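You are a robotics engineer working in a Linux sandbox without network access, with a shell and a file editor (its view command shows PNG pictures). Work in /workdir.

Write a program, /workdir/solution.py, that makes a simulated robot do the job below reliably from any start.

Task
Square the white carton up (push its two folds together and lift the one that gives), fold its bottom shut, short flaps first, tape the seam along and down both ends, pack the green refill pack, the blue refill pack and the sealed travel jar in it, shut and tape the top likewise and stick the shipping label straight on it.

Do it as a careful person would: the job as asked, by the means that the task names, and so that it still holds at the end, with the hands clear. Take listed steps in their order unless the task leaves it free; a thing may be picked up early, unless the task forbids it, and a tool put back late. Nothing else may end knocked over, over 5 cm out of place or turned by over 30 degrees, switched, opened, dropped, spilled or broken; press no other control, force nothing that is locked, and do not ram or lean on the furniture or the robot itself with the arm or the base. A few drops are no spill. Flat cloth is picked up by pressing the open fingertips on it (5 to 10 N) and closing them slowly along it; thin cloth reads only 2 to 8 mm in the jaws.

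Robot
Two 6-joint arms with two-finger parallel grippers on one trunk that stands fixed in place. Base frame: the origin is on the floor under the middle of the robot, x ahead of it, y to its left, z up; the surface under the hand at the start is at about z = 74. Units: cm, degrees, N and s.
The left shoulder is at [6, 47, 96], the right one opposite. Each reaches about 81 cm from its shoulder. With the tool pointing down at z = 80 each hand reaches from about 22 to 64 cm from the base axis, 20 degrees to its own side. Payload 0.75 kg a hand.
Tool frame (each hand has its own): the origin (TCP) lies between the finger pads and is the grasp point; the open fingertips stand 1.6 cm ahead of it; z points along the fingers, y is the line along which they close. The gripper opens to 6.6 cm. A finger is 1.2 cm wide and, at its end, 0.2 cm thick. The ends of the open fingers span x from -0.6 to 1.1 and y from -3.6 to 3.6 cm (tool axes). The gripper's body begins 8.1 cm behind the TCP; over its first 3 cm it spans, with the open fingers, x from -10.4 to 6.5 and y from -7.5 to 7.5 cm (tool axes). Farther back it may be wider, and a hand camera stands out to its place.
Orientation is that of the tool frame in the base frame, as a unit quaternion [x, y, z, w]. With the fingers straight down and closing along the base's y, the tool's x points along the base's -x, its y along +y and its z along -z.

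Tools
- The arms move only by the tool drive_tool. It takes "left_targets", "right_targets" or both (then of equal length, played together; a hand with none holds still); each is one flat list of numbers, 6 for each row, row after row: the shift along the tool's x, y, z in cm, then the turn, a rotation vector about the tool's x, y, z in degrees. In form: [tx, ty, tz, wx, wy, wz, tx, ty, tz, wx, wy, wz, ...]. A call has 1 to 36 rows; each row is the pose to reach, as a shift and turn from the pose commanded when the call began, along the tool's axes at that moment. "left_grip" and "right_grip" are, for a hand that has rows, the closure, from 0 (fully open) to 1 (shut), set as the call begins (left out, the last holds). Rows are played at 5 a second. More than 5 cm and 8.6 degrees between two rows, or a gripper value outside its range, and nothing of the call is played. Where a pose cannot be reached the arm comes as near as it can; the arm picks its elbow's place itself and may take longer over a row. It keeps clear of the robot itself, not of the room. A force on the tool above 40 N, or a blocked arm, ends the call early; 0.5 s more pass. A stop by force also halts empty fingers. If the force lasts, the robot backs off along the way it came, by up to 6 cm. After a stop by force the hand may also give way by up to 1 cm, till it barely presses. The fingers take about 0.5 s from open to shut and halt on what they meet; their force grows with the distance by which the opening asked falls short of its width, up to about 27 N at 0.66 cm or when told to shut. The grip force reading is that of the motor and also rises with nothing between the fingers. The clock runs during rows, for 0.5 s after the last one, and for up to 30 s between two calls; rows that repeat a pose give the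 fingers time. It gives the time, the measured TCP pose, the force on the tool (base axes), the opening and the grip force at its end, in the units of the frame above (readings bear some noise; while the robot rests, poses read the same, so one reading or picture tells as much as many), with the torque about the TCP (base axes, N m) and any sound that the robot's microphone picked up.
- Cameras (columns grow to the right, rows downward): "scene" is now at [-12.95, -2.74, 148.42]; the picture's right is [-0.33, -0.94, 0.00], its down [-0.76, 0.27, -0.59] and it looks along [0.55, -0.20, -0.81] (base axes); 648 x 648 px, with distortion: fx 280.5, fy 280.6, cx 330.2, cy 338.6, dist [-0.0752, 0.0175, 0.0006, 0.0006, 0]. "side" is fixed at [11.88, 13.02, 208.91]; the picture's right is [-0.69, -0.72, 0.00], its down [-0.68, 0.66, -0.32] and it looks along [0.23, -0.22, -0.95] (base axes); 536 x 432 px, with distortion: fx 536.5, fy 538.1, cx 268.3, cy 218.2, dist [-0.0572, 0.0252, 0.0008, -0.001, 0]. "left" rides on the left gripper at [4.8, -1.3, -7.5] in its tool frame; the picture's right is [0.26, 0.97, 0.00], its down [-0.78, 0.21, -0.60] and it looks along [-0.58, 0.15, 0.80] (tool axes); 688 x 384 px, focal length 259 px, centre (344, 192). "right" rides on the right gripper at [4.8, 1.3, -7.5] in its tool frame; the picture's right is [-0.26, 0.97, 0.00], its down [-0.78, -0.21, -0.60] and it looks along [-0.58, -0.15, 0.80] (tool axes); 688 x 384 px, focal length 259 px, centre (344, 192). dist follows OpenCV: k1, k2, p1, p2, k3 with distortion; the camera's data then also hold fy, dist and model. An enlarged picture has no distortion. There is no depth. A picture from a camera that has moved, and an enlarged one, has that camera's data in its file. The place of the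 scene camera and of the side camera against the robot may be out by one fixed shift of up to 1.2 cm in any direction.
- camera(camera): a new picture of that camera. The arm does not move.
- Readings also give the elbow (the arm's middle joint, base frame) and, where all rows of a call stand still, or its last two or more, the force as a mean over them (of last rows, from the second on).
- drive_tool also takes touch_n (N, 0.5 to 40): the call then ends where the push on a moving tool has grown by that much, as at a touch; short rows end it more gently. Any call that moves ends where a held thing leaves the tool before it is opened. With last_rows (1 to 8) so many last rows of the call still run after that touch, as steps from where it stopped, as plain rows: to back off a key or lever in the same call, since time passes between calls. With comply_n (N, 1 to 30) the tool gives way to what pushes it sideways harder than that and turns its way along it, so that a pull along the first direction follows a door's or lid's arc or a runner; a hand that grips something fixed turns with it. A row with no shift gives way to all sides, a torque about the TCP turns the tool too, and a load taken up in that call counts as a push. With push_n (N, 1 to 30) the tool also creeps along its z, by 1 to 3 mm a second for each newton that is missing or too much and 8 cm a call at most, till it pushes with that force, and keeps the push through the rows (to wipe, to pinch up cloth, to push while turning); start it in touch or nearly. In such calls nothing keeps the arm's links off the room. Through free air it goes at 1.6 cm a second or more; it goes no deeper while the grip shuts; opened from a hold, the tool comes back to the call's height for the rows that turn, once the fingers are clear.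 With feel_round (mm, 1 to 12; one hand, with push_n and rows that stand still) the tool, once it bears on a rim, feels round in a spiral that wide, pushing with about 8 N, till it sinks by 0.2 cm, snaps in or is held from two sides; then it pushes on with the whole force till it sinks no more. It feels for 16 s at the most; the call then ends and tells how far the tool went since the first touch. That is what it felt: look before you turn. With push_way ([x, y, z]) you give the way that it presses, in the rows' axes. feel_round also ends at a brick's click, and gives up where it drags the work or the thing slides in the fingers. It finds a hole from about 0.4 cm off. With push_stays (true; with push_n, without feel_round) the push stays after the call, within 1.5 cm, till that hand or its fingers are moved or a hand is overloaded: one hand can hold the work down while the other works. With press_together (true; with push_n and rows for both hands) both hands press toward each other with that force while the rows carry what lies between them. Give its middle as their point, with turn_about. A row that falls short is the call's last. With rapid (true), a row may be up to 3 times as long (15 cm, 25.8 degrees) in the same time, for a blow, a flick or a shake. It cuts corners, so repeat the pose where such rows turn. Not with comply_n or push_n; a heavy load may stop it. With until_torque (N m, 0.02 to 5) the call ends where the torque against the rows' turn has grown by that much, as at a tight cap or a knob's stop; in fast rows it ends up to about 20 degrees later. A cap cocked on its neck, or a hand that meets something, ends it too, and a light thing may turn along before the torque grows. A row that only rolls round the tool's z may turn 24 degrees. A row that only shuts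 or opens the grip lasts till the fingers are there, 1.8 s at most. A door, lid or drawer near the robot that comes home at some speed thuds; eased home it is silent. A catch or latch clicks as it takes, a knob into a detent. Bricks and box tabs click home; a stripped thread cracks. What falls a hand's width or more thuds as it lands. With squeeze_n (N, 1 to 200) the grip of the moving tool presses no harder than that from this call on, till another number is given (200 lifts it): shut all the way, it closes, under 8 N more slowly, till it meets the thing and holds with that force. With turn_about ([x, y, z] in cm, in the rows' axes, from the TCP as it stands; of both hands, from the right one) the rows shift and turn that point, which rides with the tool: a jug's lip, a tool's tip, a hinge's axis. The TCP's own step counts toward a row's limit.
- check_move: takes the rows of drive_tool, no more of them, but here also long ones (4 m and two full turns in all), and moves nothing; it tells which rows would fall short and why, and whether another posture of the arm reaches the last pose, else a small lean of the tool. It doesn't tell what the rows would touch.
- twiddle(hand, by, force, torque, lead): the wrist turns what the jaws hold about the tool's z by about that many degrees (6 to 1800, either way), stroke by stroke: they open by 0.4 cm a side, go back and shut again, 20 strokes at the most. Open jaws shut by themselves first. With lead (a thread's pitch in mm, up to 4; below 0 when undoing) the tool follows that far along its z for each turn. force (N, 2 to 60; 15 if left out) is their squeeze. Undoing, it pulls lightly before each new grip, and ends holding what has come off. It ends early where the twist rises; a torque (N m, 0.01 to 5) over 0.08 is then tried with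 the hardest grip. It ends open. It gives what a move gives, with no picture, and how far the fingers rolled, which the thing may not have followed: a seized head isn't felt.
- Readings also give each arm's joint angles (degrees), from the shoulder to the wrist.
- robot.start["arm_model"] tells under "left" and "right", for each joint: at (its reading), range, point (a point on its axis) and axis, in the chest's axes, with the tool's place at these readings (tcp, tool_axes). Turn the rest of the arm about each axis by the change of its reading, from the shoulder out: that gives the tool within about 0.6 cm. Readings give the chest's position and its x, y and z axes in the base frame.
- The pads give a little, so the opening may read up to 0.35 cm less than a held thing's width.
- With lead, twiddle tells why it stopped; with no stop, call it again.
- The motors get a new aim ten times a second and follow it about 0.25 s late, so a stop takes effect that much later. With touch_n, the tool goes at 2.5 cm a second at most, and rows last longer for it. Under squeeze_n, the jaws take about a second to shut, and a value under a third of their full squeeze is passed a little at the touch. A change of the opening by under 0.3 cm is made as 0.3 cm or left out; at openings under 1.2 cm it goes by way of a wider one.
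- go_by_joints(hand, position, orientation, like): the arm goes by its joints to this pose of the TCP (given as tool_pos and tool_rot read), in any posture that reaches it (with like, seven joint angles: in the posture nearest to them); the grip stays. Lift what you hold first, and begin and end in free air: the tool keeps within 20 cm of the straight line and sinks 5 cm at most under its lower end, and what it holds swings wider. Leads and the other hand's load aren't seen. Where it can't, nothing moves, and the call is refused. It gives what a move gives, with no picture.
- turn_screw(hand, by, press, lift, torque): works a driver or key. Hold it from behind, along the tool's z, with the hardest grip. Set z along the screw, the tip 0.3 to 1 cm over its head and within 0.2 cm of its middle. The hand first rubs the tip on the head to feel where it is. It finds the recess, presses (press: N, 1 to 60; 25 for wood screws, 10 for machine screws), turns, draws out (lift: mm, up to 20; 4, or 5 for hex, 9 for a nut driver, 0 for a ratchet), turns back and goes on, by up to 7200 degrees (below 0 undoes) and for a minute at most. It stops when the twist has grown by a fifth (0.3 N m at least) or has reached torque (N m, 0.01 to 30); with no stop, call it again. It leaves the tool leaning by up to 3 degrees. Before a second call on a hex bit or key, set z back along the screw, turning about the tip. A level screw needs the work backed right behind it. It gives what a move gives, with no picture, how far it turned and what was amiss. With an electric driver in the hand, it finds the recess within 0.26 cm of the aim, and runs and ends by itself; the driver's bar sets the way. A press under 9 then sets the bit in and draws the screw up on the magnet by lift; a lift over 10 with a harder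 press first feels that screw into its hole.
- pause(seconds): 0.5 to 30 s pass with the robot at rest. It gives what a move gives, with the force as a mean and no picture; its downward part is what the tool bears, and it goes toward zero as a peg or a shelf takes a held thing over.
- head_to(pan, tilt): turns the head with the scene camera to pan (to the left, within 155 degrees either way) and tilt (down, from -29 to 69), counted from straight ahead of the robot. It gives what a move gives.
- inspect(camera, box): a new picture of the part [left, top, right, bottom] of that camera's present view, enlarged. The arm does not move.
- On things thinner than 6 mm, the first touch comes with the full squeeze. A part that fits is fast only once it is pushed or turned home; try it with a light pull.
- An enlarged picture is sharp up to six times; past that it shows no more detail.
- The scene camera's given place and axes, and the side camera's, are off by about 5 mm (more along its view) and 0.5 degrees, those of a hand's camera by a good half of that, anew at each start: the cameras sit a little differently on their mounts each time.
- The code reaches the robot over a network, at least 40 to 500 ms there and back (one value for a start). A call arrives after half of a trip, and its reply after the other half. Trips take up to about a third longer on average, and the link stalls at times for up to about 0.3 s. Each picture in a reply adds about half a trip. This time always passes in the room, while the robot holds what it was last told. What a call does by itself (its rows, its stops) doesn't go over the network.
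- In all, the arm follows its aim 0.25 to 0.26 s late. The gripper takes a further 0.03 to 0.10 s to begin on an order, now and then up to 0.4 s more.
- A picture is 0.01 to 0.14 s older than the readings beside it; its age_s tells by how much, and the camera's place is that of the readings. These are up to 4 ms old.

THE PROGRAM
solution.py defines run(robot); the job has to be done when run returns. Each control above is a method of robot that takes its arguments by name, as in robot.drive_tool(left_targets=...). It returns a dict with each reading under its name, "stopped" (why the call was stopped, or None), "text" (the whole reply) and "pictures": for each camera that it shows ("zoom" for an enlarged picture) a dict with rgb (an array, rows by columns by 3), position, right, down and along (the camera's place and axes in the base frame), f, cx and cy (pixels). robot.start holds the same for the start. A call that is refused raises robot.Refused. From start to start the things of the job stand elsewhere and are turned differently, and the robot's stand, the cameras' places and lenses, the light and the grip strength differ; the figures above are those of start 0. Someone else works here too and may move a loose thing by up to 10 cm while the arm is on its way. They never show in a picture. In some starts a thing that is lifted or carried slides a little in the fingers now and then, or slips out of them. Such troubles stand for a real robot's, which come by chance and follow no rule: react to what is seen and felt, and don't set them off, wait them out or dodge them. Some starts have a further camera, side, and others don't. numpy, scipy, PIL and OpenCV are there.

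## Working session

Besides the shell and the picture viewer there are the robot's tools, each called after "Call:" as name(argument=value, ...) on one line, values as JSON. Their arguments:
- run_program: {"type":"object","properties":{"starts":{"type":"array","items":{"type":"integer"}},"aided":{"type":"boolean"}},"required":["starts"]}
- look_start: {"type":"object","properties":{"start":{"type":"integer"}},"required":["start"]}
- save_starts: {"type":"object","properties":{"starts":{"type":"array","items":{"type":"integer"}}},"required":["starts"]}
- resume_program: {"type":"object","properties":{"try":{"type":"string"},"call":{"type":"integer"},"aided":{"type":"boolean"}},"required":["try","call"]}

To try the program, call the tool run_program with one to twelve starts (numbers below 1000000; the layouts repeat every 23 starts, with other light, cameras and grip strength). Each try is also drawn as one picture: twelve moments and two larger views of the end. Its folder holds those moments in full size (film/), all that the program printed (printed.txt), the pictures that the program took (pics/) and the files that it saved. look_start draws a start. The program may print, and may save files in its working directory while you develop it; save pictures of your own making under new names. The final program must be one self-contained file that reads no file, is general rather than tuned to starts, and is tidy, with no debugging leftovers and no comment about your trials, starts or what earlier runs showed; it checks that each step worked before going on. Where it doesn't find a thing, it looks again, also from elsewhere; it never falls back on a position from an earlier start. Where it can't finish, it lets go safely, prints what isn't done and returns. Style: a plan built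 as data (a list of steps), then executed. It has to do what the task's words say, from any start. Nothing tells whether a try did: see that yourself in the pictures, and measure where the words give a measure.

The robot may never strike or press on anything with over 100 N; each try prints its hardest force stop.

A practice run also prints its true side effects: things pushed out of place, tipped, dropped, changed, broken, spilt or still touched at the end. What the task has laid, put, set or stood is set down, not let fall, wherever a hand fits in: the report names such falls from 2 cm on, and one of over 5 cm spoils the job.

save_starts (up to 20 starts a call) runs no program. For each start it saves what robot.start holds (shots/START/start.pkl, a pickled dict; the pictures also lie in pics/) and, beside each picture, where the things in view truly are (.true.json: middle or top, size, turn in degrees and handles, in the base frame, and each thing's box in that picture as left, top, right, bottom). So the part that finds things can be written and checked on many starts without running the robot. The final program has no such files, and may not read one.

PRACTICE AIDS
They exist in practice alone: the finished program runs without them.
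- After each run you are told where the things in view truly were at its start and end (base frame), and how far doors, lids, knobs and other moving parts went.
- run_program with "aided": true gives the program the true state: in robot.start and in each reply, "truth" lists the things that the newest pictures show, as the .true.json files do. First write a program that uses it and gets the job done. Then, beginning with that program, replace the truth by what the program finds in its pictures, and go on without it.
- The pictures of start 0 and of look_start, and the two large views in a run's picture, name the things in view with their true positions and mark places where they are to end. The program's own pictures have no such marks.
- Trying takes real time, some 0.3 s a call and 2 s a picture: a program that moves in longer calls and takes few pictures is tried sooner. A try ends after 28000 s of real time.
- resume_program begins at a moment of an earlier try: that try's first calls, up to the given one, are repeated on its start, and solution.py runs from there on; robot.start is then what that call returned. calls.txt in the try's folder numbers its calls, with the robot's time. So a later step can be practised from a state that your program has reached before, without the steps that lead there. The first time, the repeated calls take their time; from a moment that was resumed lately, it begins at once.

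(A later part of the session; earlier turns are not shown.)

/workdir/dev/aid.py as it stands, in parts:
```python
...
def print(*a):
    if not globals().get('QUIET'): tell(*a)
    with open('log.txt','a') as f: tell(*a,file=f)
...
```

Call:
run_program(starts=[1104,1105,1106,1107,1109,1112,1113,1118,1120,1122], aided=true)

```text
start 1104: the program ran to its end; ended at 1253 s after 601 calls; force stops 0; side effects: sealed travel jar was let fall 4 cm into its place; picture: runs/142_start1104/film.png
truly, at the start (base frame, cm): white carton middle [47.8, -23.3, 74.2], turned -80.0 degrees; refill pack middle [31.2, 4.2, 76.0], turned -88.0 degrees; white carton inside top [42.4, -24.3, 81.8], turned -80.0 degrees; refill pack middle [40.9, 2.7, 76.0], turned 113.0 degrees; sealed travel jar middle [41.4, 14.2, 79.1], turned -78.0 degrees; shipping label middle [55.4, 3.3, 81.5], turned -67.0 degrees; label feeder middle [57.8, 4.3, 77.7], turned -67.0 degrees; white carton left bottom flap middle [37.8, -21.5, 74.8], turned to 0.0 degrees (shut 90.0, open 0.0); white carton front bottom flap middle [38.0, -25.1, 74.2], turned to 0.0 degrees (shut 90.0, open 0.0); white carton left wall middle [47.1, -19.8, 74.8], turned to 2.0 degrees (shut 90.0, open 0.0); white carton left top flap middle [56.5, -18.2, 74.8], turned to 0.0 degrees (shut 90.0, open 0.0); white carton back bottom flap middle [40.7, -39.8, 75.1], turned to 0.0 degrees (shut 90.0, open 0.0)
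truly, at the end (base frame, cm): white carton middle [41.7, 5.4, 80.2], turned -87.0 degrees; refill pack middle [34.9, 12.0, 76.7], turned 1.0 degrees; refill pack middle [34.7, -0.9, 76.7], turned 1.0 degrees; sealed travel jar middle [36.6, 7.0, 80.2], turned -54.0 degrees; shipping label middle [55.4, 3.3, 81.5], turned -67.0 degrees; white carton left top flap middle [33.3, 15.9, 89.7], turned to 1.4 degrees (shut 90.0, open 0.0)
truly, parts that move: white carton left bottom flap turns from 90 (shut) to 0 (open) degrees: 0 at the start, 0 to 172 on the way, 89.9 at the end; white carton front bottom flap turns from 90 (shut) to 0 (open) degrees: 0 at the start, -1.5 to 90.5 on the way, 90.2 at the end; white carton left wall turns from 90 (shut) to 0 (open) degrees: 2 at the start, 2 to 135 on the way, 88.9 at the end; white carton left top flap turns from 90 (shut) to 0 (open) degrees: 0 at the start, -1.2 to 1.5 on the way, 1.4 at the end; white carton back bottom flap turns from 90 (shut) to 0 (open) degrees: 0 at the start, -7.5 to 91.2 on the way, 90.2 at the end; white carton front top flap turns from 90 (shut) to 0 (open) degrees: 0 at the start, -79.6 to 1.3 on the way, -39.6 at the end; white carton back wall turns from 90 (shut) to 0 (open) degrees: 178 at the start, 45 to 178 on the way, 91.1 at the end; white carton back top flap turns from 90 (shut) to 0 (open) degrees: 0 at the start, -0.8 to 3.4 on the way, -0.7 at the end
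TROUBLE 13 check_tape () Trouble('the tape does not run along the seam and down both ends') [('check_tape', 1941)] call 319
TROUBLE 18 pack ('jar', 0) Trouble('the jar is not in its place in the carton') [('pack', 2037)] call 558
TROUBLE 18 pack ('jar', 0) Trouble('the jar is not to be seen') [('see_item', 2324), ('see_item', 995), ('find', 937)] call 571
TROUBLE 18 pack ('jar', 0) Trouble('the jar is not to be seen') [('see_item', 2324), ('see_item', 995), ('find', 937)] call 583
TROUBLE 18 pack ('jar', 0) Trouble('the jar is not to be seen') [('see_item', 2324), ('see_item', 995), ('find', 937)] call 595
end 601 Not done: pack the travel jar; fold the short flaps of the top; shut and tape the top; stick the lab

start 1105: the program ran to its end; ended at 1504 s after 720 calls; force stops 1, the hardest at 40 N; side effects: none; picture: runs/142_start1105/film.png
truly, at the start (base frame, cm): white carton middle [45.0, -17.5, 74.2], turned -90.0 degrees; refill pack middle [32.4, 14.5, 76.0], turned -110.0 degrees; white carton inside top [39.5, -17.5, 81.8], turned -90.0 degrees; refill pack middle [44.6, 3.4, 76.0], turned 100.0 degrees; sealed travel jar middle [43.1, 25.8, 79.1], turned 75.0 degrees; shipping label middle [55.0, 9.0, 81.5], turned -90.0 degrees; label feeder middle [57.6, 9.0, 77.7], turned -90.0 degrees; white carton left bottom flap middle [35.5, -14.0, 74.8], turned to 0.0 degrees (shut 90.0, open 0.0); white carton front bottom flap middle [35.1, -17.5, 74.2], turned to 0.0 degrees (shut 90.0, open 0.0); white carton back bottom flap middle [35.1, -32.5, 75.1], turned to 0.0 degrees (shut 90.0, open 0.0); white carton left wall middle [45.0, -14.0, 74.8], turned to 2.0 degrees (shut 90.0, open 0.0); white carton back wall middle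 [45.0, -32.5, 75.1], turned to 178.0 degrees (shut 90.0, open 0.0); white carton left top flap middle [54.5, -14.0, 74.8], turned to 0.0 degrees (shut 90.0, open 0.0); white carton front top flap middle [54.9, -17.5, 74.2], turned to 0.0 degrees (shut 90.0, open 0.0); white carton back top flap middle [54.9, -32.5, 75.1], turned to 0.0 degrees (shut 90.0, open 0.0)
truly, at the end (base frame, cm): white carton middle [25.8, -12.9, 87.6], turned -91.0 degrees; refill pack middle [47.5, 38.0, 76.0], turned 0.0 degrees; white carton inside top [33.5, -13.0, 93.1], turned -91.0 degrees; refill pack middle [33.0, 37.5, 76.0], turned 0.0 degrees; sealed travel jar middle [59.8, 38.0, 79.1], turned 76.0 degrees; shipping label middle [55.0, 9.0, 81.5], turned -90.0 degrees; blue tape gun middle [43.9, -59.0, 76.9], turned 7.0 degrees
truly, parts that move: white carton left bottom flap turns from 90 (shut) to 0 (open) degrees: 0 at the start, 0 to 172 on the way, 102.1 at the end; white carton front bottom flap turns from 90 (shut) to 0 (open) degrees: 0 at the start, 0 to 91 on the way, 90.8 at the end; white carton back bottom flap turns from 90 (shut) to 0 (open) degrees: 0 at the start, -8.5 to 91.3 on the way, 91.2 at the end; white carton left wall turns from 90 (shut) to 0 (open) degrees: 2 at the start, 2 to 135 on the way, 89.2 at the end; white carton back wall turns from 90 (shut) to 0 (open) degrees: 178 at the start, 45 to 178 on the way, 90.8 at the end; white carton left top flap turns from 90 (shut) to 0 (open) degrees: 0 at the start, -5 to 1.6 on the way, 1 at the end; white carton front top flap turns from 90 (shut) to 0 (open) degrees: 0 at the start, -5.1 to 4.8 on the way, 1.8 at the end; white carton back top flap turns from 90 (shut) to 0 (open) degrees: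 0 at the start, -2.5 to 6.8 on the way, 0.7 at the end
TROUBLE 13 check_tape () Trouble('the tape does not run along the seam and down both ends') [('check_tape', 1941)] call 334
TROUBLE 13 check_tape () Trouble('the tape does not run along the seam and down both ends') [('check_tape', 1941)] call 482
TROUBLE 13 check_tape () Trouble('the tape does not run along the seam and down both ends') [('check_tape', 1941)] call 657
TROUBLE 7 take_gun () Trouble('the tape gun is not to be seen in the hand') [('take_gun', 1763), ('_shg', 2352), ('see_held_gun', 1058)] call 712
end 720 Not done: shut and tape the bottom; turn it over; spread its far flap; pack the green refill pack; p

start 1106: the program ran to its end; ended at 1165 s after 617 calls; force stops 1, the hardest at 40 N; side effects: none; picture: runs/142_start1106/film.png
truly, at the start (base frame, cm): white carton middle [40.0, -17.5, 74.2], turned -90.0 degrees; refill pack middle [27.5, 5.0, 76.0], turned -86.0 degrees; white carton inside top [34.5, -17.5, 81.8], turned -90.0 degrees; refill pack middle [39.4, 0.4, 76.0], turned -115.0 degrees; sealed travel jar middle [32.7, 24.2, 79.1], turned 90.0 degrees; shipping label middle [50.0, 9.0, 81.5], turned -90.0 degrees; white carton left wall middle [40.0, -14.0, 74.8], turned to 2.0 degrees (shut 90.0, open 0.0); white carton left bottom flap middle [30.5, -14.0, 74.8], turned to 0.0 degrees (shut 90.0, open 0.0); white carton front bottom flap middle [30.1, -17.5, 74.2], turned to 0.0 degrees (shut 90.0, open 0.0); white carton back wall middle [40.0, -32.5, 75.1], turned to 178.0 degrees (shut 90.0, open 0.0); white carton left top flap middle [49.5, -14.0, 74.8], turned to 0.0 degrees (shut 90.0, open 0.0); white carton front top flap middle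 [49.9, -17.5, 74.2], turned to 0.0 degrees (shut 90.0, open 0.0); white carton back bottom flap middle [30.1, -32.5, 75.1], turned to 0.0 degrees (shut 90.0, open 0.0); white carton back top flap middle [49.9, -32.5, 75.1], turned to 0.0 degrees (shut 90.0, open 0.0); label feeder middle [52.6, 9.0, 77.7], turned -90.0 degrees; leaflet middle [74.9, -25.0, 87.3], turned -90.0 degrees
truly, at the end (base frame, cm): white carton middle [22.6, -9.5, 87.6], turned -92.0 degrees; refill pack middle [47.7, 38.2, 76.0], turned 0.0 degrees; white carton inside top [30.2, -9.7, 93.1], turned -92.0 degrees; refill pack middle [34.0, 38.1, 76.0], turned -180.0 degrees; sealed travel jar middle [59.5, 38.2, 79.1], turned 89.0 degrees; shipping label middle [50.0, 9.0, 81.5], turned -90.0 degrees
truly, parts that move: white carton left wall turns from 90 (shut) to 0 (open) degrees: 2 at the start, 2 to 135 on the way, 89.7 at the end; white carton left bottom flap turns from 90 (shut) to 0 (open) degrees: 0 at the start, 0 to 172 on the way, 105.6 at the end; white carton front bottom flap turns from 90 (shut) to 0 (open) degrees: 0 at the start, 0 to 91.4 on the way, 90.3 at the end; white carton back wall turns from 90 (shut) to 0 (open) degrees: 178 at the start, 45 to 178 on the way, 90.3 at the end; white carton left top flap turns from 90 (shut) to 0 (open) degrees: 0 at the start, 0 to 3 on the way, 0.7 at the end; white carton front top flap turns from 90 (shut) to 0 (open) degrees: 0 at the start, -0.4 to 4.4 on the way, 1.4 at the end; white carton back bottom flap turns from 90 (shut) to 0 (open) degrees: 0 at the start, -9.9 to 91.5 on the way, 91.4 at the end; white carton back top flap turns from 90 (shut) to 0 (open) degrees: 0 at the start, -2.7 to 1.3 on the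 way, 0.8 at the end
TROUBLE 11 tape_right_wall () Trouble('the tape gun is not to be seen in the hand') [('see_roller', 1790), ('_shg', 2352), ('see_held_gun', 1058)] call 330
TROUBLE 7 take_gun () Trouble('the tape gun could not be gripped') [('take_gun', 1751), ('grip_gun', 1738)] call 421
TROUBLE 7 take_gun () Trouble('the tape gun could not be gripped') [('take_gun', 1751), ('grip_gun', 1738)] call 520
TROUBLE 7 take_gun () Trouble('the tape gun could not be gripped') [('take_gun', 1751), ('grip_gun', 1738)] call 609
end 617 Not done: shut and tape the bottom; turn it over; spread its far flap; pack the green refill pack; p

start 1107: the program ran to its end; ended at 2255 s after 1120 calls; force stops 0; side effects: none; picture: runs/142_start1107/film.png
truly, at the start (base frame, cm): white carton middle [35.8, -19.7, 74.2], turned -62.0 degrees; refill pack middle [25.8, 7.2, 76.0], turned -91.0 degrees; white carton inside top [30.9, -22.2, 81.8], turned -62.0 degrees; refill pack middle [38.8, 6.8, 76.0], turned -30.0 degrees; sealed travel jar middle [35.7, 29.3, 79.1], turned -63.0 degrees; shipping label middle [51.6, 11.4, 81.5], turned -92.0 degrees; white carton left bottom flap middle [25.7, -21.0, 74.8], turned to 0.0 degrees (shut 90.0, open 0.0); white carton left wall middle [34.1, -16.6, 74.8], turned to 2.0 degrees (shut 90.0, open 0.0); white carton front bottom flap middle [27.0, -24.3, 74.2], turned to 0.0 degrees (shut 90.0, open 0.0); white carton left top flap middle [42.5, -12.1, 74.8], turned to 0.0 degrees (shut 90.0, open 0.0); white carton front top flap middle [44.5, -15.0, 74.2], turned to 0.0 degrees (shut 90.0, open 0.0); label feeder middle [54.2, 11.3, 77.7], turned -92.0 degrees; white carton back bottom flap middle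 [34.1, -37.5, 75.1], turned to 0.0 degrees (shut 90.0, open 0.0); white carton back wall middle [42.8, -32.9, 75.1], turned to 178.0 degrees (shut 90.0, open 0.0); white carton back top flap middle [51.5, -28.2, 75.1], turned to 0.0 degrees (shut 90.0, open 0.0)
truly, at the end (base frame, cm): white carton middle [42.8, -15.3, 80.2], turned -100.0 degrees; refill pack middle [37.3, -7.7, 76.7], turned -14.0 degrees; white carton inside top [35.2, -14.1, 74.8], turned -100.0 degrees; refill pack middle [34.9, -21.3, 76.7], turned -7.0 degrees; sealed travel jar middle [38.1, -15.4, 79.5], turned -72.0 degrees; shipping label middle [38.3, -14.3, 86.5], turned 171.0 degrees; blue tape gun middle [44.8, -55.8, 76.9], turned 23.0 degrees
truly, parts that move: white carton left bottom flap turns from 90 (shut) to 0 (open) degrees: 0 at the start, 0 to 172 on the way, 89.7 at the end; white carton left wall turns from 90 (shut) to 0 (open) degrees: 2 at the start, 2 to 135 on the way, 89.5 at the end; white carton front bottom flap turns from 90 (shut) to 0 (open) degrees: 0 at the start, -1.5 to 91.3 on the way, 90 at the end; white carton left top flap turns from 90 (shut) to 0 (open) degrees: 0 at the start, -0.4 to 161.5 on the way, 99.6 at the end; white carton front top flap turns from 90 (shut) to 0 (open) degrees: 0 at the start, -88.1 to 91 on the way, 90.9 at the end; white carton back bottom flap turns from 90 (shut) to 0 (open) degrees: 0 at the start, -7.6 to 91.6 on the way, 89.9 at the end; white carton back wall turns from 90 (shut) to 0 (open) degrees: 178 at the start, 45 to 178 on the way, 90.5 at the end; white carton back top flap turns from 90 (shut) to 0 (open) degrees: 0 at the start, -3.6 to 91.1 on the way, 90.7 at the end
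TROUBLE 13 check_tape () Trouble('the tape does not run along the seam and down both ends') [('check_tape', 1941)] call 335
TROUBLE 27 check_tape () Trouble('the tape does not run along the seam and down both ends') [('check_tape', 1941)] call 758
TROUBLE 27 check_tape () Trouble('the tape does not run along the seam and down both ends') [('check_tape', 1941)] call 916
TROUBLE 28 take_label () Trouble('the label is not to be seen') [('take_label', 2089), ('see_label', 973), ('find', 937)] call 1059
end 1120 The carton is packed, taped and labelled.

start 1109: the program ran to its end; ended at 1660 s after 805 calls; force stops 0; side effects: none; picture: runs/142_start1109/film.png
truly, at the start (base frame, cm): white carton middle [34.3, -11.2, 74.2], turned -75.0 degrees; refill pack middle [30.2, 9.3, 76.0], turned 61.0 degrees; white carton inside top [29.0, -12.6, 81.8], turned -75.0 degrees; refill pack middle [44.9, 11.0, 76.0], turned 69.0 degrees; sealed travel jar middle [34.4, 22.8, 79.1], turned 20.0 degrees; shipping label middle [58.3, 9.5, 81.5], turned -66.0 degrees; white carton back wall middle [38.1, -25.7, 75.1], turned to 178.0 degrees (shut 90.0, open 0.0); white carton back top flap middle [47.7, -23.3, 75.1], turned to 0.0 degrees (shut 90.0, open 0.0); white carton left wall middle [33.5, -7.8, 74.8], turned to 2.0 degrees (shut 90.0, open 0.0); white carton back bottom flap middle [28.5, -28.2, 75.1], turned to 0.0 degrees (shut 90.0, open 0.0); white carton front top flap middle [43.9, -8.8, 74.2], turned to 0.0 degrees (shut 90.0, open 0.0); white carton left top flap middle [42.6, -5.5, 74.8], turned to 0.0 degrees (shut 90.0, open 0.0); white carton front bottom flap middle [24.8, -13.7, 74.2], turned to 0.0 degrees (shut 90.0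, open 0.0); white carton left bottom flap middle [24.3, -10.2, 74.8], turned to 0.0 degrees (shut 90.0, open 0.0); label feeder middle [60.6, 10.5, 77.7], turned -66.0 degrees; leaflet middle [75.0, -22.8, 87.3], turned -88.0 degrees
truly, at the end (base frame, cm): white carton middle [22.9, -9.4, 87.6], turned -88.0 degrees; refill pack middle [36.6, 37.8, 76.0], turned 1.0 degrees; white carton inside top [30.6, -9.1, 93.1], turned -88.0 degrees; refill pack middle [48.3, 37.7, 76.0], turned 0.0 degrees; sealed travel jar middle [60.6, 37.7, 79.1], turned 20.0 degrees; shipping label middle [58.3, 9.5, 81.5], turned -66.0 degrees
truly, parts that move: white carton back wall turns from 90 (shut) to 0 (open) degrees: 178 at the start, 45 to 178 on the way, 90 at the end; white carton back top flap turns from 90 (shut) to 0 (open) degrees: 0 at the start, -2.4 to 8.7 on the way, 0.4 at the end; white carton left wall turns from 90 (shut) to 0 (open) degrees: 2 at the start, 2 to 135 on the way, 89.9 at the end; white carton back bottom flap turns from 90 (shut) to 0 (open) degrees: 0 at the start, -4.3 to 91.4 on the way, 91.2 at the end; white carton front top flap turns from 90 (shut) to 0 (open) degrees: 0 at the start, -7.6 to 4.8 on the way, -0.9 at the end; white carton left top flap turns from 90 (shut) to 0 (open) degrees: 0 at the start, 0 to 0 on the way, 0 at the end; white carton front bottom flap turns from 90 (shut) to 0 (open) degrees: 0 at the start, -1.5 to 91.3 on the way, 91.3 at the end; white carton left bottom flap turns from 90 (shut) to 0 (open) degrees: 0 at the start, 0 to 172 on the way, 104.7 at the end
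TROUBLE 13 check_tape () Trouble('the tape does not run along the seam and down both ends') [('check_tape', 1941)] call 323
TROUBLE 13 check_tape () Trouble('the tape does not run along the seam and down both ends') [('check_tape', 1941)] call 487
TROUBLE 13 check_tape () Trouble('the tape does not run along the seam and down both ends') [('check_tape', 1941)] call 647
TROUBLE 13 check_tape () Trouble('the tape does not run along the seam and down both ends') [('check_tape', 1941)] call 797
end 805 Not done: shut and tape the bottom; turn it over; spread its far flap; pack the green refill pack; p

start 1112: the program crashed; ended at 432 s after 189 calls; force stops 1, the hardest at 40 N; side effects: none; picture: runs/142_start1112/film.png
truly, at the start (base frame, cm): white carton middle [49.0, -15.4, 74.2], turned -83.0 degrees; refill pack middle [28.0, 1.1, 76.0], turned -72.0 degrees; white carton inside top [43.6, -16.0, 81.8], turned -83.0 degrees; refill pack middle [37.4, 7.6, 76.0], turned -89.0 degrees; sealed travel jar middle [37.5, 25.2, 79.1], turned -176.0 degrees; shipping label middle [47.3, 14.7, 81.5], turned -108.0 degrees; label feeder middle [49.8, 13.9, 77.7], turned -108.0 degrees; white carton left bottom flap middle [39.2, -13.0, 74.8], turned to 0.0 degrees (shut 90.0, open 0.0); white carton front bottom flap middle [39.2, -16.6, 74.2], turned to 0.0 degrees (shut 90.0, open 0.0); white carton left wall middle [48.6, -11.9, 74.8], turned to 2.0 degrees (shut 90.0, open 0.0); white carton back bottom flap middle [41.0, -31.4, 75.1], turned to 0.0 degrees (shut 90.0, open 0.0); white carton left top flap middle [58.0, -10.8, 74.8], turned to 0.0 degrees (shut 90.0, open 0.0)
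truly, at the end (base frame, cm): white carton middle [40.9, -12.7, 74.2], turned -78.0 degrees; refill pack middle [37.0, 38.1, 76.0], turned 1.0 degrees; white carton inside top [35.6, -13.8, 81.8], turned -78.0 degrees; refill pack middle [50.3, 38.4, 76.0], turned 1.0 degrees; sealed travel jar middle [60.8, 38.5, 79.1], turned -176.0 degrees; shipping label middle [47.3, 14.7, 81.5], turned -108.0 degrees
truly, parts that move: white carton left bottom flap turns from 90 (shut) to 0 (open) degrees: 0 at the start, 0 to 0 on the way, 0 at the end; white carton front bottom flap turns from 90 (shut) to 0 (open) degrees: 0 at the start, 0 to 0.3 on the way, 0.2 at the end; white carton left wall turns from 90 (shut) to 0 (open) degrees: 2 at the start, 2 to 83.1 on the way, 31.3 at the end; white carton back bottom flap turns from 90 (shut) to 0 (open) degrees: 0 at the start, 0 to 0 on the way, 0 at the end; white carton left top flap turns from 90 (shut) to 0 (open) degrees: 0 at the start, 0 to 0 on the way, 0 at the end; white carton front top flap turns from 90 (shut) to 0 (open) degrees: 0 at the start, 0 to 1.3 on the way, 1 at the end; white carton back wall turns from 90 (shut) to 0 (open) degrees: 178 at the start, 96.9 to 178 on the way, 148.7 at the end; white carton right bottom flap turns from 90 (shut) to 0 (open) degrees: -0 at the start, -0 to 0.1 on the way, 0 at the end
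TROUBLE 3 square_up () Trouble('the left arm was stopped on its way') [('bend_over', 1577), ('park', 445), ('travel', 437)] call 180
Traceback (most recent call last):
  File "solution.py", line 2219, in carry_out
    action(job, *arguments)
    ~~~~~~^^^^^^^^^^^^^^^^^
  File "solution.py", line 2431, in act
    try: getattr(j,name)(*args)
         ~~~~~~~~~~~~~~~^^^^^^^
  File "solution.py", line 1591, in square_up
    self.bend_over()
    ~~~~~~~~~~~~~~^^
  File "solution.py", line 1577, in bend_over
    driver.park(left)
    ~~~~~~~~~~~^^^^^^
  File "solution.py", line 445, in park
    self.travel(arm, frame((22, 52 if arm is self.left else -70, 108), -Z, Y), gap)
    ~~~~~~~~~~~^^^^^^^^^^^^^^^^^^^^^^^^^^^^^^^^^^^^^^^^^^^^^^^^^^^^^^^^^^^^^^^^^^^^
  File "solution.py", line 437, in travel
    raise Trouble(f'the {arm.name} arm was stopped on its way')
<run_path>.Trouble: the left arm was stopped on its way

During handling of the above exception, another exception occurred:

Traceback (most recent call last):
  File "solution.py", line 2449, in run
    if 'STEPS' not in globals(): return run_plan(j,globals().get('FROM',i0))
                                        ~~~~~~~~^^^^^^^^^^^^^^^^^^^^^^^^^^^^
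  File "solution.py", line 2441, in run_plan
    execute(j,plan); tell('end',j.driver.robot.n,open('log.txt').read().split('\n')[-2][:100])
    ~~~~~~~^^^^^^^^
  File "solution.py", line 2230, in execute
    if not carry_out(job, title, actions):
           ~~~~~~~~~^^^^^^^^^^^^^^^^^^^^^
  File "solution.py", line 2223, in carry_out
    if not job.recover():
           ~~~~~~~~~~~^^
  File "solution.py", line 2186, in recover
    self.see_lying(give=45)
    ~~~~~~~~~~~~~~^^^^^^^^^
TypeError: Aided.see_lying() got an unexpected keyword argument 'give'

start 1113: the program ran to its end; ended at 2021 s after 966 calls; force stops 0; side effects: none; picture: runs/142_start1113/film.png
truly, at the start (base frame, cm): white carton middle [38.2, -26.2, 74.2], turned -88.0 degrees; refill pack middle [28.3, 16.8, 76.0], turned 0.0 degrees; white carton inside top [32.8, -26.4, 81.8], turned -88.0 degrees; refill pack middle [27.9, -0.2, 76.0], turned -112.0 degrees; sealed travel jar middle [54.3, -9.1, 79.1], turned -112.0 degrees; shipping label middle [53.4, 5.5, 81.5], turned -98.0 degrees; white carton left wall middle [38.1, -22.7, 74.8], turned to 2.0 degrees (shut 90.0, open 0.0); white carton front top flap middle [48.1, -25.9, 74.2], turned to 0.0 degrees (shut 90.0, open 0.0); white carton left top flap middle [47.6, -22.4, 74.8], turned to 0.0 degrees (shut 90.0, open 0.0); white carton back wall middle [38.7, -41.2, 75.1], turned to 178.0 degrees (shut 90.0, open 0.0); white carton back top flap middle [48.6, -40.8, 75.1], turned to 0.0 degrees (shut 90.0, open 0.0); label feeder middle [55.9, 5.2, 77.7], turned -98.0 degrees; white carton left bottom flap middle [28.6, -23.0, 74.8], turned to 0.0 degrees (shut 90.0, open 0.0); white carton front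 bottom flap middle [28.3, -26.5, 74.2], turned to 0.0 degrees (shut 90.0, open 0.0); white carton back bottom flap middle [28.8, -41.5, 75.1], turned to 0.0 degrees (shut 90.0, open 0.0); blue tape gun middle [44.8, -63.5, 76.9], turned 24.0 degrees
truly, at the end (base frame, cm): white carton middle [41.2, -16.1, 80.2], turned -96.0 degrees; refill pack middle [34.9, -8.6, 76.7], turned -11.0 degrees; white carton inside top [33.6, -15.3, 74.8], turned -96.0 degrees; refill pack middle [33.9, -23.1, 76.7], turned -1.0 degrees; sealed travel jar middle [36.5, -16.6, 79.5], turned -121.0 degrees; shipping label middle [53.4, 5.5, 81.5], turned -98.0 degrees; blue tape gun middle [44.1, -65.4, 76.9], turned 28.0 degrees
truly, parts that move: white carton left wall turns from 90 (shut) to 0 (open) degrees: 2 at the start, 2 to 135 on the way, 89.6 at the end; white carton front top flap turns from 90 (shut) to 0 (open) degrees: 0 at the start, -71.3 to 91 on the way, 90.8 at the end; white carton left top flap turns from 90 (shut) to 0 (open) degrees: 0 at the start, -0.8 to 160.6 on the way, 98.8 at the end; white carton back wall turns from 90 (shut) to 0 (open) degrees: 178 at the start, 45 to 178 on the way, 90.4 at the end; white carton back top flap turns from 90 (shut) to 0 (open) degrees: 0 at the start, -4.3 to 90.9 on the way, 88.9 at the end; white carton left bottom flap turns from 90 (shut) to 0 (open) degrees: 0 at the start, 0 to 172 on the way, 89.7 at the end; white carton front bottom flap turns from 90 (shut) to 0 (open) degrees: 0 at the start, -1.5 to 91.2 on the way, 90 at the end; white carton back bottom flap turns from 90 (shut) to 0 (open) degrees: 0 at the start, -7 to 91.4 on the way, 90 at the end
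TROUBLE 13 check_tape () Trouble('the tape does not run along the seam and down both ends') [('check_tape', 1941)] call 328
TROUBLE 20 shut_long_flaps () Trouble('the right arm was stopped on its way') [('shut_long_flaps', 1715), ('park', 445), ('travel', 437)] call 593
TROUBLE 27 check_tape () Trouble('the tape does not run along the seam and down both ends') [('check_tape', 1941)] call 769
TROUBLE 24 tape_top () Trouble('the roller has left the carton') [('tape_top', 1872), ('roll', 1847)] call 847
TROUBLE 24 tape_top () Trouble('the roller has left the carton') [('tape_top', 1872), ('roll', 1847)] call 948
end 966 Not done: shut and tape the top; stick the label on

start 1118: the program ran to its end; ended at 1507 s after 639 calls; force stops 0; side effects: sealed travel jar was let fall 4 cm into its place; picture: runs/142_start1118/film.png
truly, at the start (base frame, cm): white carton middle [45.4, -7.8, 74.2], turned -77.0 degrees; refill pack middle [26.5, 11.5, 76.0], turned -77.0 degrees; white carton inside top [40.1, -9.1, 81.8], turned -77.0 degrees; refill pack middle [42.4, 14.2, 76.0], turned -33.0 degrees; sealed travel jar middle [30.2, 25.6, 79.1], turned 49.0 degrees; shipping label middle [56.1, 14.5, 81.5], turned -93.0 degrees; label feeder middle [58.7, 14.4, 77.7], turned -93.0 degrees; white carton left bottom flap middle [35.4, -6.6, 74.8], turned to 0.0 degrees (shut 90.0, open 0.0); white carton front bottom flap middle [35.8, -10.1, 74.2], turned to 0.0 degrees (shut 90.0, open 0.0); white carton left wall middle [44.6, -4.4, 74.8], turned to 2.0 degrees (shut 90.0, open 0.0); white carton back bottom flap middle [39.3, -24.7, 75.1], turned to 0.0 degrees (shut 90.0, open 0.0); white carton left top flap middle [53.8, -2.2, 74.8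], turned to 0.0 degrees (shut 90.0, open 0.0); white carton back wall middle [48.9, -22.4, 75.1], turned to 178.0 degrees (shut 90.0, open 0.0); white carton front top flap middle [55.0, -5.5, 74.2], turned to 0.0 degrees (shut 90.0, open 0.0)
truly, at the end (base frame, cm): white carton middle [40.2, -14.2, 80.2], turned -99.0 degrees; refill pack middle [34.3, -6.3, 76.7], turned -12.0 degrees; refill pack middle [31.7, -19.6, 76.7], turned -2.0 degrees; sealed travel jar middle [33.4, -14.0, 79.5], turned 34.0 degrees; shipping label middle [35.4, -13.6, 86.5], turned 171.0 degrees; blue tape gun middle [43.0, -54.1, 76.9], turned 26.0 degrees
truly, parts that move: white carton left bottom flap turns from 90 (shut) to 0 (open) degrees: 0 at the start, 0 to 172 on the way, 89.7 at the end; white carton front bottom flap turns from 90 (shut) to 0 (open) degrees: 0 at the start, -1.5 to 91 on the way, 90 at the end; white carton left wall turns from 90 (shut) to 0 (open) degrees: 2 at the start, 2 to 135 on the way, 88.9 at the end; white carton back bottom flap turns from 90 (shut) to 0 (open) degrees: 0 at the start, -7.6 to 91.4 on the way, 90 at the end; white carton left top flap turns from 90 (shut) to 0 (open) degrees: 0 at the start, -1.1 to 160.9 on the way, 96.6 at the end; white carton back wall turns from 90 (shut) to 0 (open) degrees: 178 at the start, 45 to 178 on the way, 91.1 at the end; white carton front top flap turns from 90 (shut) to 0 (open) degrees: 0 at the start, -89.6 to 90.7 on the way, 90.6 at the end; white carton back top flap turns from 90 (shut) to 0 (open) degrees: 0 at the start, -2.6 to 90.8 on the way, 90.5 at the end
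TROUBLE 28 take_label () Trouble('the label is not to be seen') [('take_label', 2089), ('see_label', 973), ('find', 937)] call 574
end 639 The carton is packed, taped and labelled.

start 1120: the program ran to its end; ended at 1057 s after 472 calls; force stops 0; side effects: sealed travel jar was let fall 3 cm into its place; picture: runs/142_start1120/film.png
truly, at the start (base frame, cm): white carton middle [40.5, -11.3, 74.2], turned -81.0 degrees; refill pack middle [32.1, 13.5, 76.0], turned -77.0 degrees; white carton inside top [35.1, -12.2, 81.8], turned -81.0 degrees; refill pack middle [44.0, 13.0, 76.0], turned -51.0 degrees; sealed travel jar middle [36.9, 30.3, 79.1], turned 163.0 degrees; shipping label middle [58.4, 15.1, 81.5], turned -108.0 degrees; white carton left bottom flap middle [30.6, -9.3, 74.8], turned to 0.0 degrees (shut 90.0, open 0.0); white carton front bottom flap middle [30.7, -12.8, 74.2], turned to 0.0 degrees (shut 90.0, open 0.0); white carton left wall middle [40.0, -7.8, 74.8], turned to 2.0 degrees (shut 90.0, open 0.0); white carton left top flap middle [49.3, -6.4, 74.8], turned to 0.0 degrees (shut 90.0, open 0.0); white carton back bottom flap middle [33.0, -27.6, 75.1], turned to 0.0 degrees (shut 90.0, open 0.0); label feeder middle [60.9, 14.3, 77.7], turned -108.0 degrees; white carton back wall middle [42.8, -26.1, 75.1], turned to 178.0 degrees (shut 90.0, open 0.0); white carton front top flap middle [50.3, -9.8, 74.2], turned to 0.0 degrees (shut 90.0, open 0.0); white carton back top flap middle [52.6, -24.6, 75.1], turned to 0.0 degrees (shut 90.0, open 0.0)
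truly, at the end (base frame, cm): white carton middle [40.8, 4.9, 80.2], turned -86.0 degrees; refill pack middle [34.1, 11.5, 76.7], turned 0.0 degrees; refill pack middle [34.9, -1.1, 76.7], turned 0.0 degrees; sealed travel jar middle [36.7, 6.5, 80.2], turned 174.0 degrees; shipping label middle [58.4, 15.1, 81.5], turned -108.0 degrees; white carton left top flap middle [32.4, 15.6, 89.7], turned to -1.2 degrees (shut 90.0, open 0.0)
truly, parts that move: white carton left bottom flap turns from 90 (shut) to 0 (open) degrees: 0 at the start, 0 to 172 on the way, 90 at the end; white carton front bottom flap turns from 90 (shut) to 0 (open) degrees: 0 at the start, 0 to 91.3 on the way, 90.3 at the end; white carton left wall turns from 90 (shut) to 0 (open) degrees: 2 at the start, 2 to 135 on the way, 89.7 at the end; white carton left top flap turns from 90 (shut) to 0 (open) degrees: 0 at the start, -2.7 to 1.2 on the way, -1.2 at the end; white carton back bottom flap turns from 90 (shut) to 0 (open) degrees: 0 at the start, -8.4 to 91.4 on the way, 90.3 at the end; white carton back wall turns from 90 (shut) to 0 (open) degrees: 178 at the start, 45 to 178 on the way, 90.3 at the end; white carton front top flap turns from 90 (shut) to 0 (open) degrees: 0 at the start, -83.2 to 4.7 on the way, -41.3 at the end; white carton back top flap turns from 90 (shut) to 0 (open) degrees: 0 at the start, -4.4 to 2.5 on the way, -0.5 at the end
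TROUBLE 18 pack ('jar', 0) Trouble('the jar is not in its place in the carton') [('pack', 2037)] call 429
TROUBLE 18 pack ('jar', 0) Trouble('the jar is not to be seen') [('see_item', 2324), ('see_item', 995), ('find', 937)] call 442
TROUBLE 18 pack ('jar', 0) Trouble('the jar is not to be seen') [('see_item', 2324), ('see_item', 995), ('find', 937)] call 454
TROUBLE 18 pack ('jar', 0) Trouble('the jar is not to be seen') [('see_item', 2324), ('see_item', 995), ('find', 937)] call 466
end 472 Not done: pack the travel jar; fold the short flaps of the top; shut and tape the top; stick the lab

start 1122: the program crashed; ended at 619 s after 276 calls; force stops 5, the hardest at 54 N; side effects: none; picture: runs/142_start1122/film.png
truly, at the start (base frame, cm): white carton middle [32.3, -8.5, 74.2], turned -80.0 degrees; refill pack middle [31.3, 12.2, 76.0], turned -168.0 degrees; white carton inside top [27.0, -9.5, 81.8], turned -80.0 degrees; refill pack middle [24.9, 40.0, 76.0], turned 179.0 degrees; sealed travel jar middle [31.0, 32.4, 79.1], turned -84.0 degrees; shipping label middle [47.2, 11.5, 81.5], turned -94.0 degrees; white carton left wall middle [31.7, -5.0, 74.8], turned to 2.0 degrees (shut 90.0, open 0.0); white carton left top flap middle [41.0, -3.3, 74.8], turned to 0.0 degrees (shut 90.0, open 0.0); white carton front top flap middle [42.1, -6.7, 74.2], turned to 0.0 degrees (shut 90.0, open 0.0); white carton left bottom flap middle [22.4, -6.7, 74.8], turned to 0.0 degrees (shut 90.0, open 0.0); white carton front bottom flap middle [22.6, -10.3, 74.2], turned to 0.0 degrees (shut 90.0, open 0.0); white carton back wall middle [35.0, -23.2, 75.1], turned to 178.0 degrees (shut 90.0, open 0.0); white carton back top flap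 middle [44.7, -21.5, 75.1], turned to 0.0 degrees (shut 90.0, open 0.0); white carton back bottom flap middle [25.3, -25.0, 75.1], turned to 0.0 degrees (shut 90.0, open 0.0); label feeder middle [49.8, 11.3, 77.7], turned -94.0 degrees; blue tape gun middle [36.3, -43.5, 76.9], turned 23.0 degrees
truly, at the end (base frame, cm): white carton middle [38.8, -22.2, 74.2], turned -82.0 degrees; refill pack middle [49.9, 38.0, 76.0], turned 0.0 degrees; white carton inside top [33.4, -22.9, 81.8], turned -82.0 degrees; refill pack middle [24.9, 40.0, 76.0], turned 179.0 degrees; sealed travel jar middle [60.3, 37.8, 79.1], turned -83.0 degrees; shipping label middle [47.2, 11.5, 81.5], turned -94.0 degrees; blue tape gun middle [40.9, -59.9, 76.9], turned -3.0 degrees
truly, parts that move: white carton left wall turns from 90 (shut) to 0 (open) degrees: 2 at the start, 2 to 2 on the way, 2 at the end; white carton left top flap turns from 90 (shut) to 0 (open) degrees: 0 at the start, 0 to 0 on the way, 0 at the end; white carton front top flap turns from 90 (shut) to 0 (open) degrees: 0 at the start, 0 to 0.1 on the way, 0.1 at the end; white carton left bottom flap turns from 90 (shut) to 0 (open) degrees: 0 at the start, 0 to 0 on the way, 0 at the end; white carton front bottom flap turns from 90 (shut) to 0 (open) degrees: 0 at the start, 0 to 0 on the way, 0 at the end; white carton back wall turns from 90 (shut) to 0 (open) degrees: 178 at the start, 178 to 178 on the way, 178 at the end; white carton back top flap turns from 90 (shut) to 0 (open) degrees: 0 at the start, 0 to 0 on the way, 0 at the end; white carton back bottom flap turns from 90 (shut) to 0 (open) degrees: 0 at the start, 0 to 0.4 on the way, 0.3 at the end
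TROUBLE 3 square_up () Trouble('the carton does not stay square') [('square_up', 1594)] call 267
Traceback (most recent call last):
  File "solution.py", line 2219, in carry_out
    action(job, *arguments)
    ~~~~~~^^^^^^^^^^^^^^^^^
  File "solution.py", line 2431, in act
    try: getattr(j,name)(*args)
         ~~~~~~~~~~~~~~~^^^^^^^
  File "solution.py", line 1594, in square_up
    raise Trouble('the carton does not stay square')
<run_path>.Trouble: the carton does not stay square

During handling of the above exception, another exception occurred:

Traceback (most recent call last):
  File "solution.py", line 2449, in run
    if 'STEPS' not in globals(): return run_plan(j,globals().get('FROM',i0))
                                        ~~~~~~~~^^^^^^^^^^^^^^^^^^^^^^^^^^^^
  File "solution.py", line 2441, in run_plan
    execute(j,plan); tell('end',j.driver.robot.n,open('log.txt').read().split('\n')[-2][:100])
    ~~~~~~~^^^^^^^^
  File "solution.py", line 2230, in execute
    if not carry_out(job, title, actions):
           ~~~~~~~~~^^^^^^^^^^^^^^^^^^^^^
  File "solution.py", line 2223, in carry_out
    if not job.recover():
           ~~~~~~~~~~~^^
  File "solution.py", line 2186, in recover
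    self.see_lying(give=45)
    ~~~~~~~~~~~~~~^^^^^^^^^
TypeError: Aided.see_lying() got an unexpected keyword argument 'give'
```

```bash
cd /workdir; for r in runs/142*; do echo "$r: $(grep ' wall left\| wall right' $r/log.txt | awk '{printf "%s%s:%s ",$1,substr($3,1,1),$4}') | $(grep -B1 ' wall left' $r/log.txt | grep -o 'laid [-0-9.]*' | tr '\n' ' ')"; done; cat > tmp/rw.py <<'E'
import sys,re,glob
for r in sorted(glob.glob('runs/%s*'%sys.argv[1])):
    out=None
    for l in open(r+'/log.txt'):
        if 'tape_top done' in l: out=r[5:]+': '
        elif out is None: continue
        elif ' held ' in l:
            m=re.search(r'err \[(.*?)\].*roller \[(.*?)\] lean (\S+)',l)
            if m: e=list(map(float,m.group(1).split())); out+='(%s l%s e%.1f) '%(','.join(m.group(2).split()),m.group(3),e[1]) if abs(e[2])<8 else '(?) '
        elif ' taped ' in l: out+='T%s '%(re.search(r'box (\[.*?\] y\S+)',l).group(1) if 'box' in l else '')
        elif 'heard' in l: out+=l.count('rip')*'r'+l.count('snap')*'S'+' '
        elif 'wall right' in l or 'TROUBLE' in l: print(re.sub(' +',' ',out),'=>',l.split()[-1] if 'wall right' in l else l[:80]); out=None
E
python3 tmp/rw.py 142
```

```text
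runs/142_start1104: v54l:6.75 v55r:0.5 v90l:6.75 v91r:6.5  | laid 10.5 laid 10.5 
runs/142_start1105: v56l:5.75 v57r:2.25 v92l:6.0 v93r:2.25 v137l:6.0 v138r:2.5  | laid 10.5 laid 10.5 laid 10.5 
runs/142_start1106:  | 
runs/142_start1107: v58l:3.75 v59r:1.75 v93l:5.75 v94r:5.5 v157l:5.75 v158r:0.5 v195l:5.75 v196r:1.5 v230l:5.75 v231r:3.5  | laid 10.5 laid 10.5 laid 10.5 laid 10.5 laid 10.5 
runs/142_start1109: v54l:6.25 v55r:0.5 v94l:6.5 v95r:0.5 v132l:6.25 v133r:0.5 v168l:6.5 v169r:0.5  | laid 10.5 laid 10.5 laid 10.5 laid 10.5 
runs/142_start1112:  | 
runs/142_start1113: v53l:5.5 v54r:2.0 v87l:5.5 v88r:6.0 v152l:5.5 v153r:1.75  | laid 10.5 laid 10.5 laid 10.5 
runs/142_start1118: v50l:6.0 v51r:5.5 v109l:6.25 v110r:3.25  | laid 10.5 laid 10.5 
runs/142_start1120: v59l:7.0 v60r:6.5  | laid 10.5 
runs/142_start1122:  | 
142_start1104: r (12.5,-0.6,1. l46 e0.7) r T[ 0.2 -0.3 -0.3] y-0 (?) (14.,-0.8,-0.7 l85 e0.8) (12.3,-0.1,0.2 l87 e0.9) r r r rrr r rrr r S (21.7,-1.6,-7. l29 e0.4) T  => 0.5
142_start1104: (13.3,-1.,0.4 l45 e1.1) T[ 0.5 -0.3 -0.3] y0 (14.5,-1.2,-1.3 l83 e0.9) r r (13.5,0.1,-3.1 l79 e1.5) r r r S (18.6,-0.9,-1. l37 e0.5) T  => 6.5
142_start1105: (13.2,-0.4,0.5 l44 e0.5) T[ 0.3 -0.2 -0. ] y0 (14.3,-0.3,-1.2 l83 e0.7) (?) (13.7,-1.1,-0.3 l85 e0.9) r (11.3,-0.8,0.9 l87 e0.9) r r r r rrr r r S r (10.3,-1.8,1. l60 e0.8) S T  => 2.25
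142_start1105: (13.3,-0.6,0.2 l44 e0.5) T[ 0.3 -0.1 -0. ] y0 (14.2,-0.3,-1.2 l83 e0.7) (14.1,-0.6,-0.9 l84 e0.8) r (?) r r r rr r rrr rr S (21.9,-0.5,-6.6 l30 e0.2) T  => 2.25
142_start1105: r (13.8,-0.9,0.7 l43 e0.6) T[ 0.6 0.1 -0.3] y-0 (?) (?) (?) r r r r rrr S rS (22.1,-1.3,-6.4 l29 e0.3) T  => 2.5
142_start1106: (13.7,-0.3,0.4 l43 e0.9) T[-0. -0.2 -0. ] y0  => TROUBLE 11 tape_right_wall () Trouble('the tape gun is not to be seen in the han
142_start1107: (14.,-0.5,0.7 l43 e0.2) T[ 0.3 0.4 -0. ] y-0 (?) (13.8,-0.3,-0.8 l86 e0.5) r (?) r r rr rrr r rrr rS (21.6,0.5,-6.1 l30 e-0.3) T  => 1.75
142_start1107: r (12.2,-0.1,1.1 l47 e0.4) r T[ 0.2 0.4 -0. ] y-0 (?) (?) r r (?) r r r S (19.1,-0.2,-1. l36 e0.2) T  => 5.5
142_start1107: (13.4,-0.8,0.3 l44 e0.4) T[-0.1 0.3 -0. ] y-1 (14.7,0.1,-1.2 l83 e0.1) (14.1,-0.1,-1.1 l84 e0.4) (13.7,-0.5,-0.6 l85 e0.7) (?) r r rr rrr rrrr rS (21.6,-1.1,-7.1 l29 e-0.1) T  => 0.5
142_start1107: r r (13.3,-0.3,0.2 l44 e0.1) T[-0. 0.2 -0. ] y-0 (?) (?) r r (11.4,-0.,0.8 l89 e0.5) rr r rr rr rrrr rS (22.1,-0.4,-7. l28 e-0.0) T  => 1.5
142_start1107: (13.3,-0.5,-0.1 l44 e0.1) T[-0. 0.3 -0. ] y0 (14.5,-0.2,-1.1 l84 e0.2) r (13.1,0.6,-3.2 l78 e0.2) S (19.,0.3,-1.5 l37 e0.4) T  => 3.5
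142_start1109: (13.6,-0.2,0.5 l44 e0.7) T[ 0.3 0.2 -0. ] y-0 (14.6,-0.9,-1. l83 e0.7) (?) (13.6,-1.1,0.2 l86 e0.6) (14.1,-0.7,-0.6 l84 e0.9) (10.9,-0.6,0.8 l87 e0.8) r r r rr rr rr r rrr r (10.9,-0.2,1. l57 e0.5) S T  => 0.5
142_start1109: (14.,-0.3,0.2 l42 e0.8) T[ 0.3 0.2 -0. ] y0 (14.7,-0.9,-1. l83 e1.0) (13.8,-1.1,-0.1 l85 e0.8) (?) (?) r r r rr rr r r S r (10.6,-1.4,1. l59 e0.7) S T  => 0.5
142_start1109: (13.5,-0.1,0.2 l43 e0.7) T[ 0.3 0.2 -0. ] y0 (14.6,-0.8,-0.9 l83 e0.7) (?) (10.6,-0.8,0.7 l87 e1.1) r r r rr rr r rrr r (10.9,-1.1,1. l58 e0.9) S T  => 0.5
142_start1109: (13.5,-0.4,0.4 l43 e0.7) T[ 0.3 0.2 -0. ] y-0 (14.4,-0.6,-0.9 l83 e0.8) (?) (?) r r rr r rr rrr r (10.7,-0.4,1.1 l58 e1.0) S T  => 0.5
142_start1113: (13.3,-0.4,0.2 l44 e0.9) T[ 0.1 -0.2 -0. ] y-0 (14.7,-0.8,-0.9 l83 e0.8) (13.7,-0.8,-0.7 l86 e1.0) r (?) r r r r rrr r rrr r (11.7,1.,1. l57 e1.1) S T  => 2.0
142_start1113: (13.5,-0.3,-0.1 l43 e1.0) T[ 0. -0.2 -0. ] y-0 (14.6,-0.7,-1.3 l83 e0.6) r (?) r r r S (19.2,-0.7,-0.6 l36 e0.4) T  => 6.0
142_start1113: (14.2,-0.2,0.6 l43 e1.0) T[ 0. -0.1 -0. ] y0 (15.,-0.9,-1. l82 e0.9) (13.9,-1.,-0.7 l85 e0.9) r (?) r rr rrr r rrrr rS (21.6,-0.2,-6.1 l29 e0.3) T  => 1.75
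142_start1118: (13.,0.4,0.5 l44 e0.1) T[-0. 0.5 -0. ] y-0 (14.1,0.2,-0.9 l84 e0.0) r (13.,0.8,-2.8 l79 e0.3) r r r S (19.2,0.3,-0.9 l35 e-0.2) T  => 5.5
142_start1118: (13.4,-0.1,0.4 l43 e-0.0) T[-0.3 0.5 -0. ] y-0 (14.4,0.2,-0.9 l84 e0.1) (?) r r (12.7,0.6,-2.9 l80 e0.2) r r S (18.4,-0.,-1.1 l38 e0.0) T  => 3.25
142_start1120: (13.4,-0.6,-0.2 l43 e0.7) T[ 0.3 0.1 -0.3] y1 (14.1,-0.9,-0.8 l83 e0.8) r (13.3,-0.,-2.2 l80 e0.9) r r S (19.9,0.2,-0.4 l32 e0.4) T  => 6.5
```

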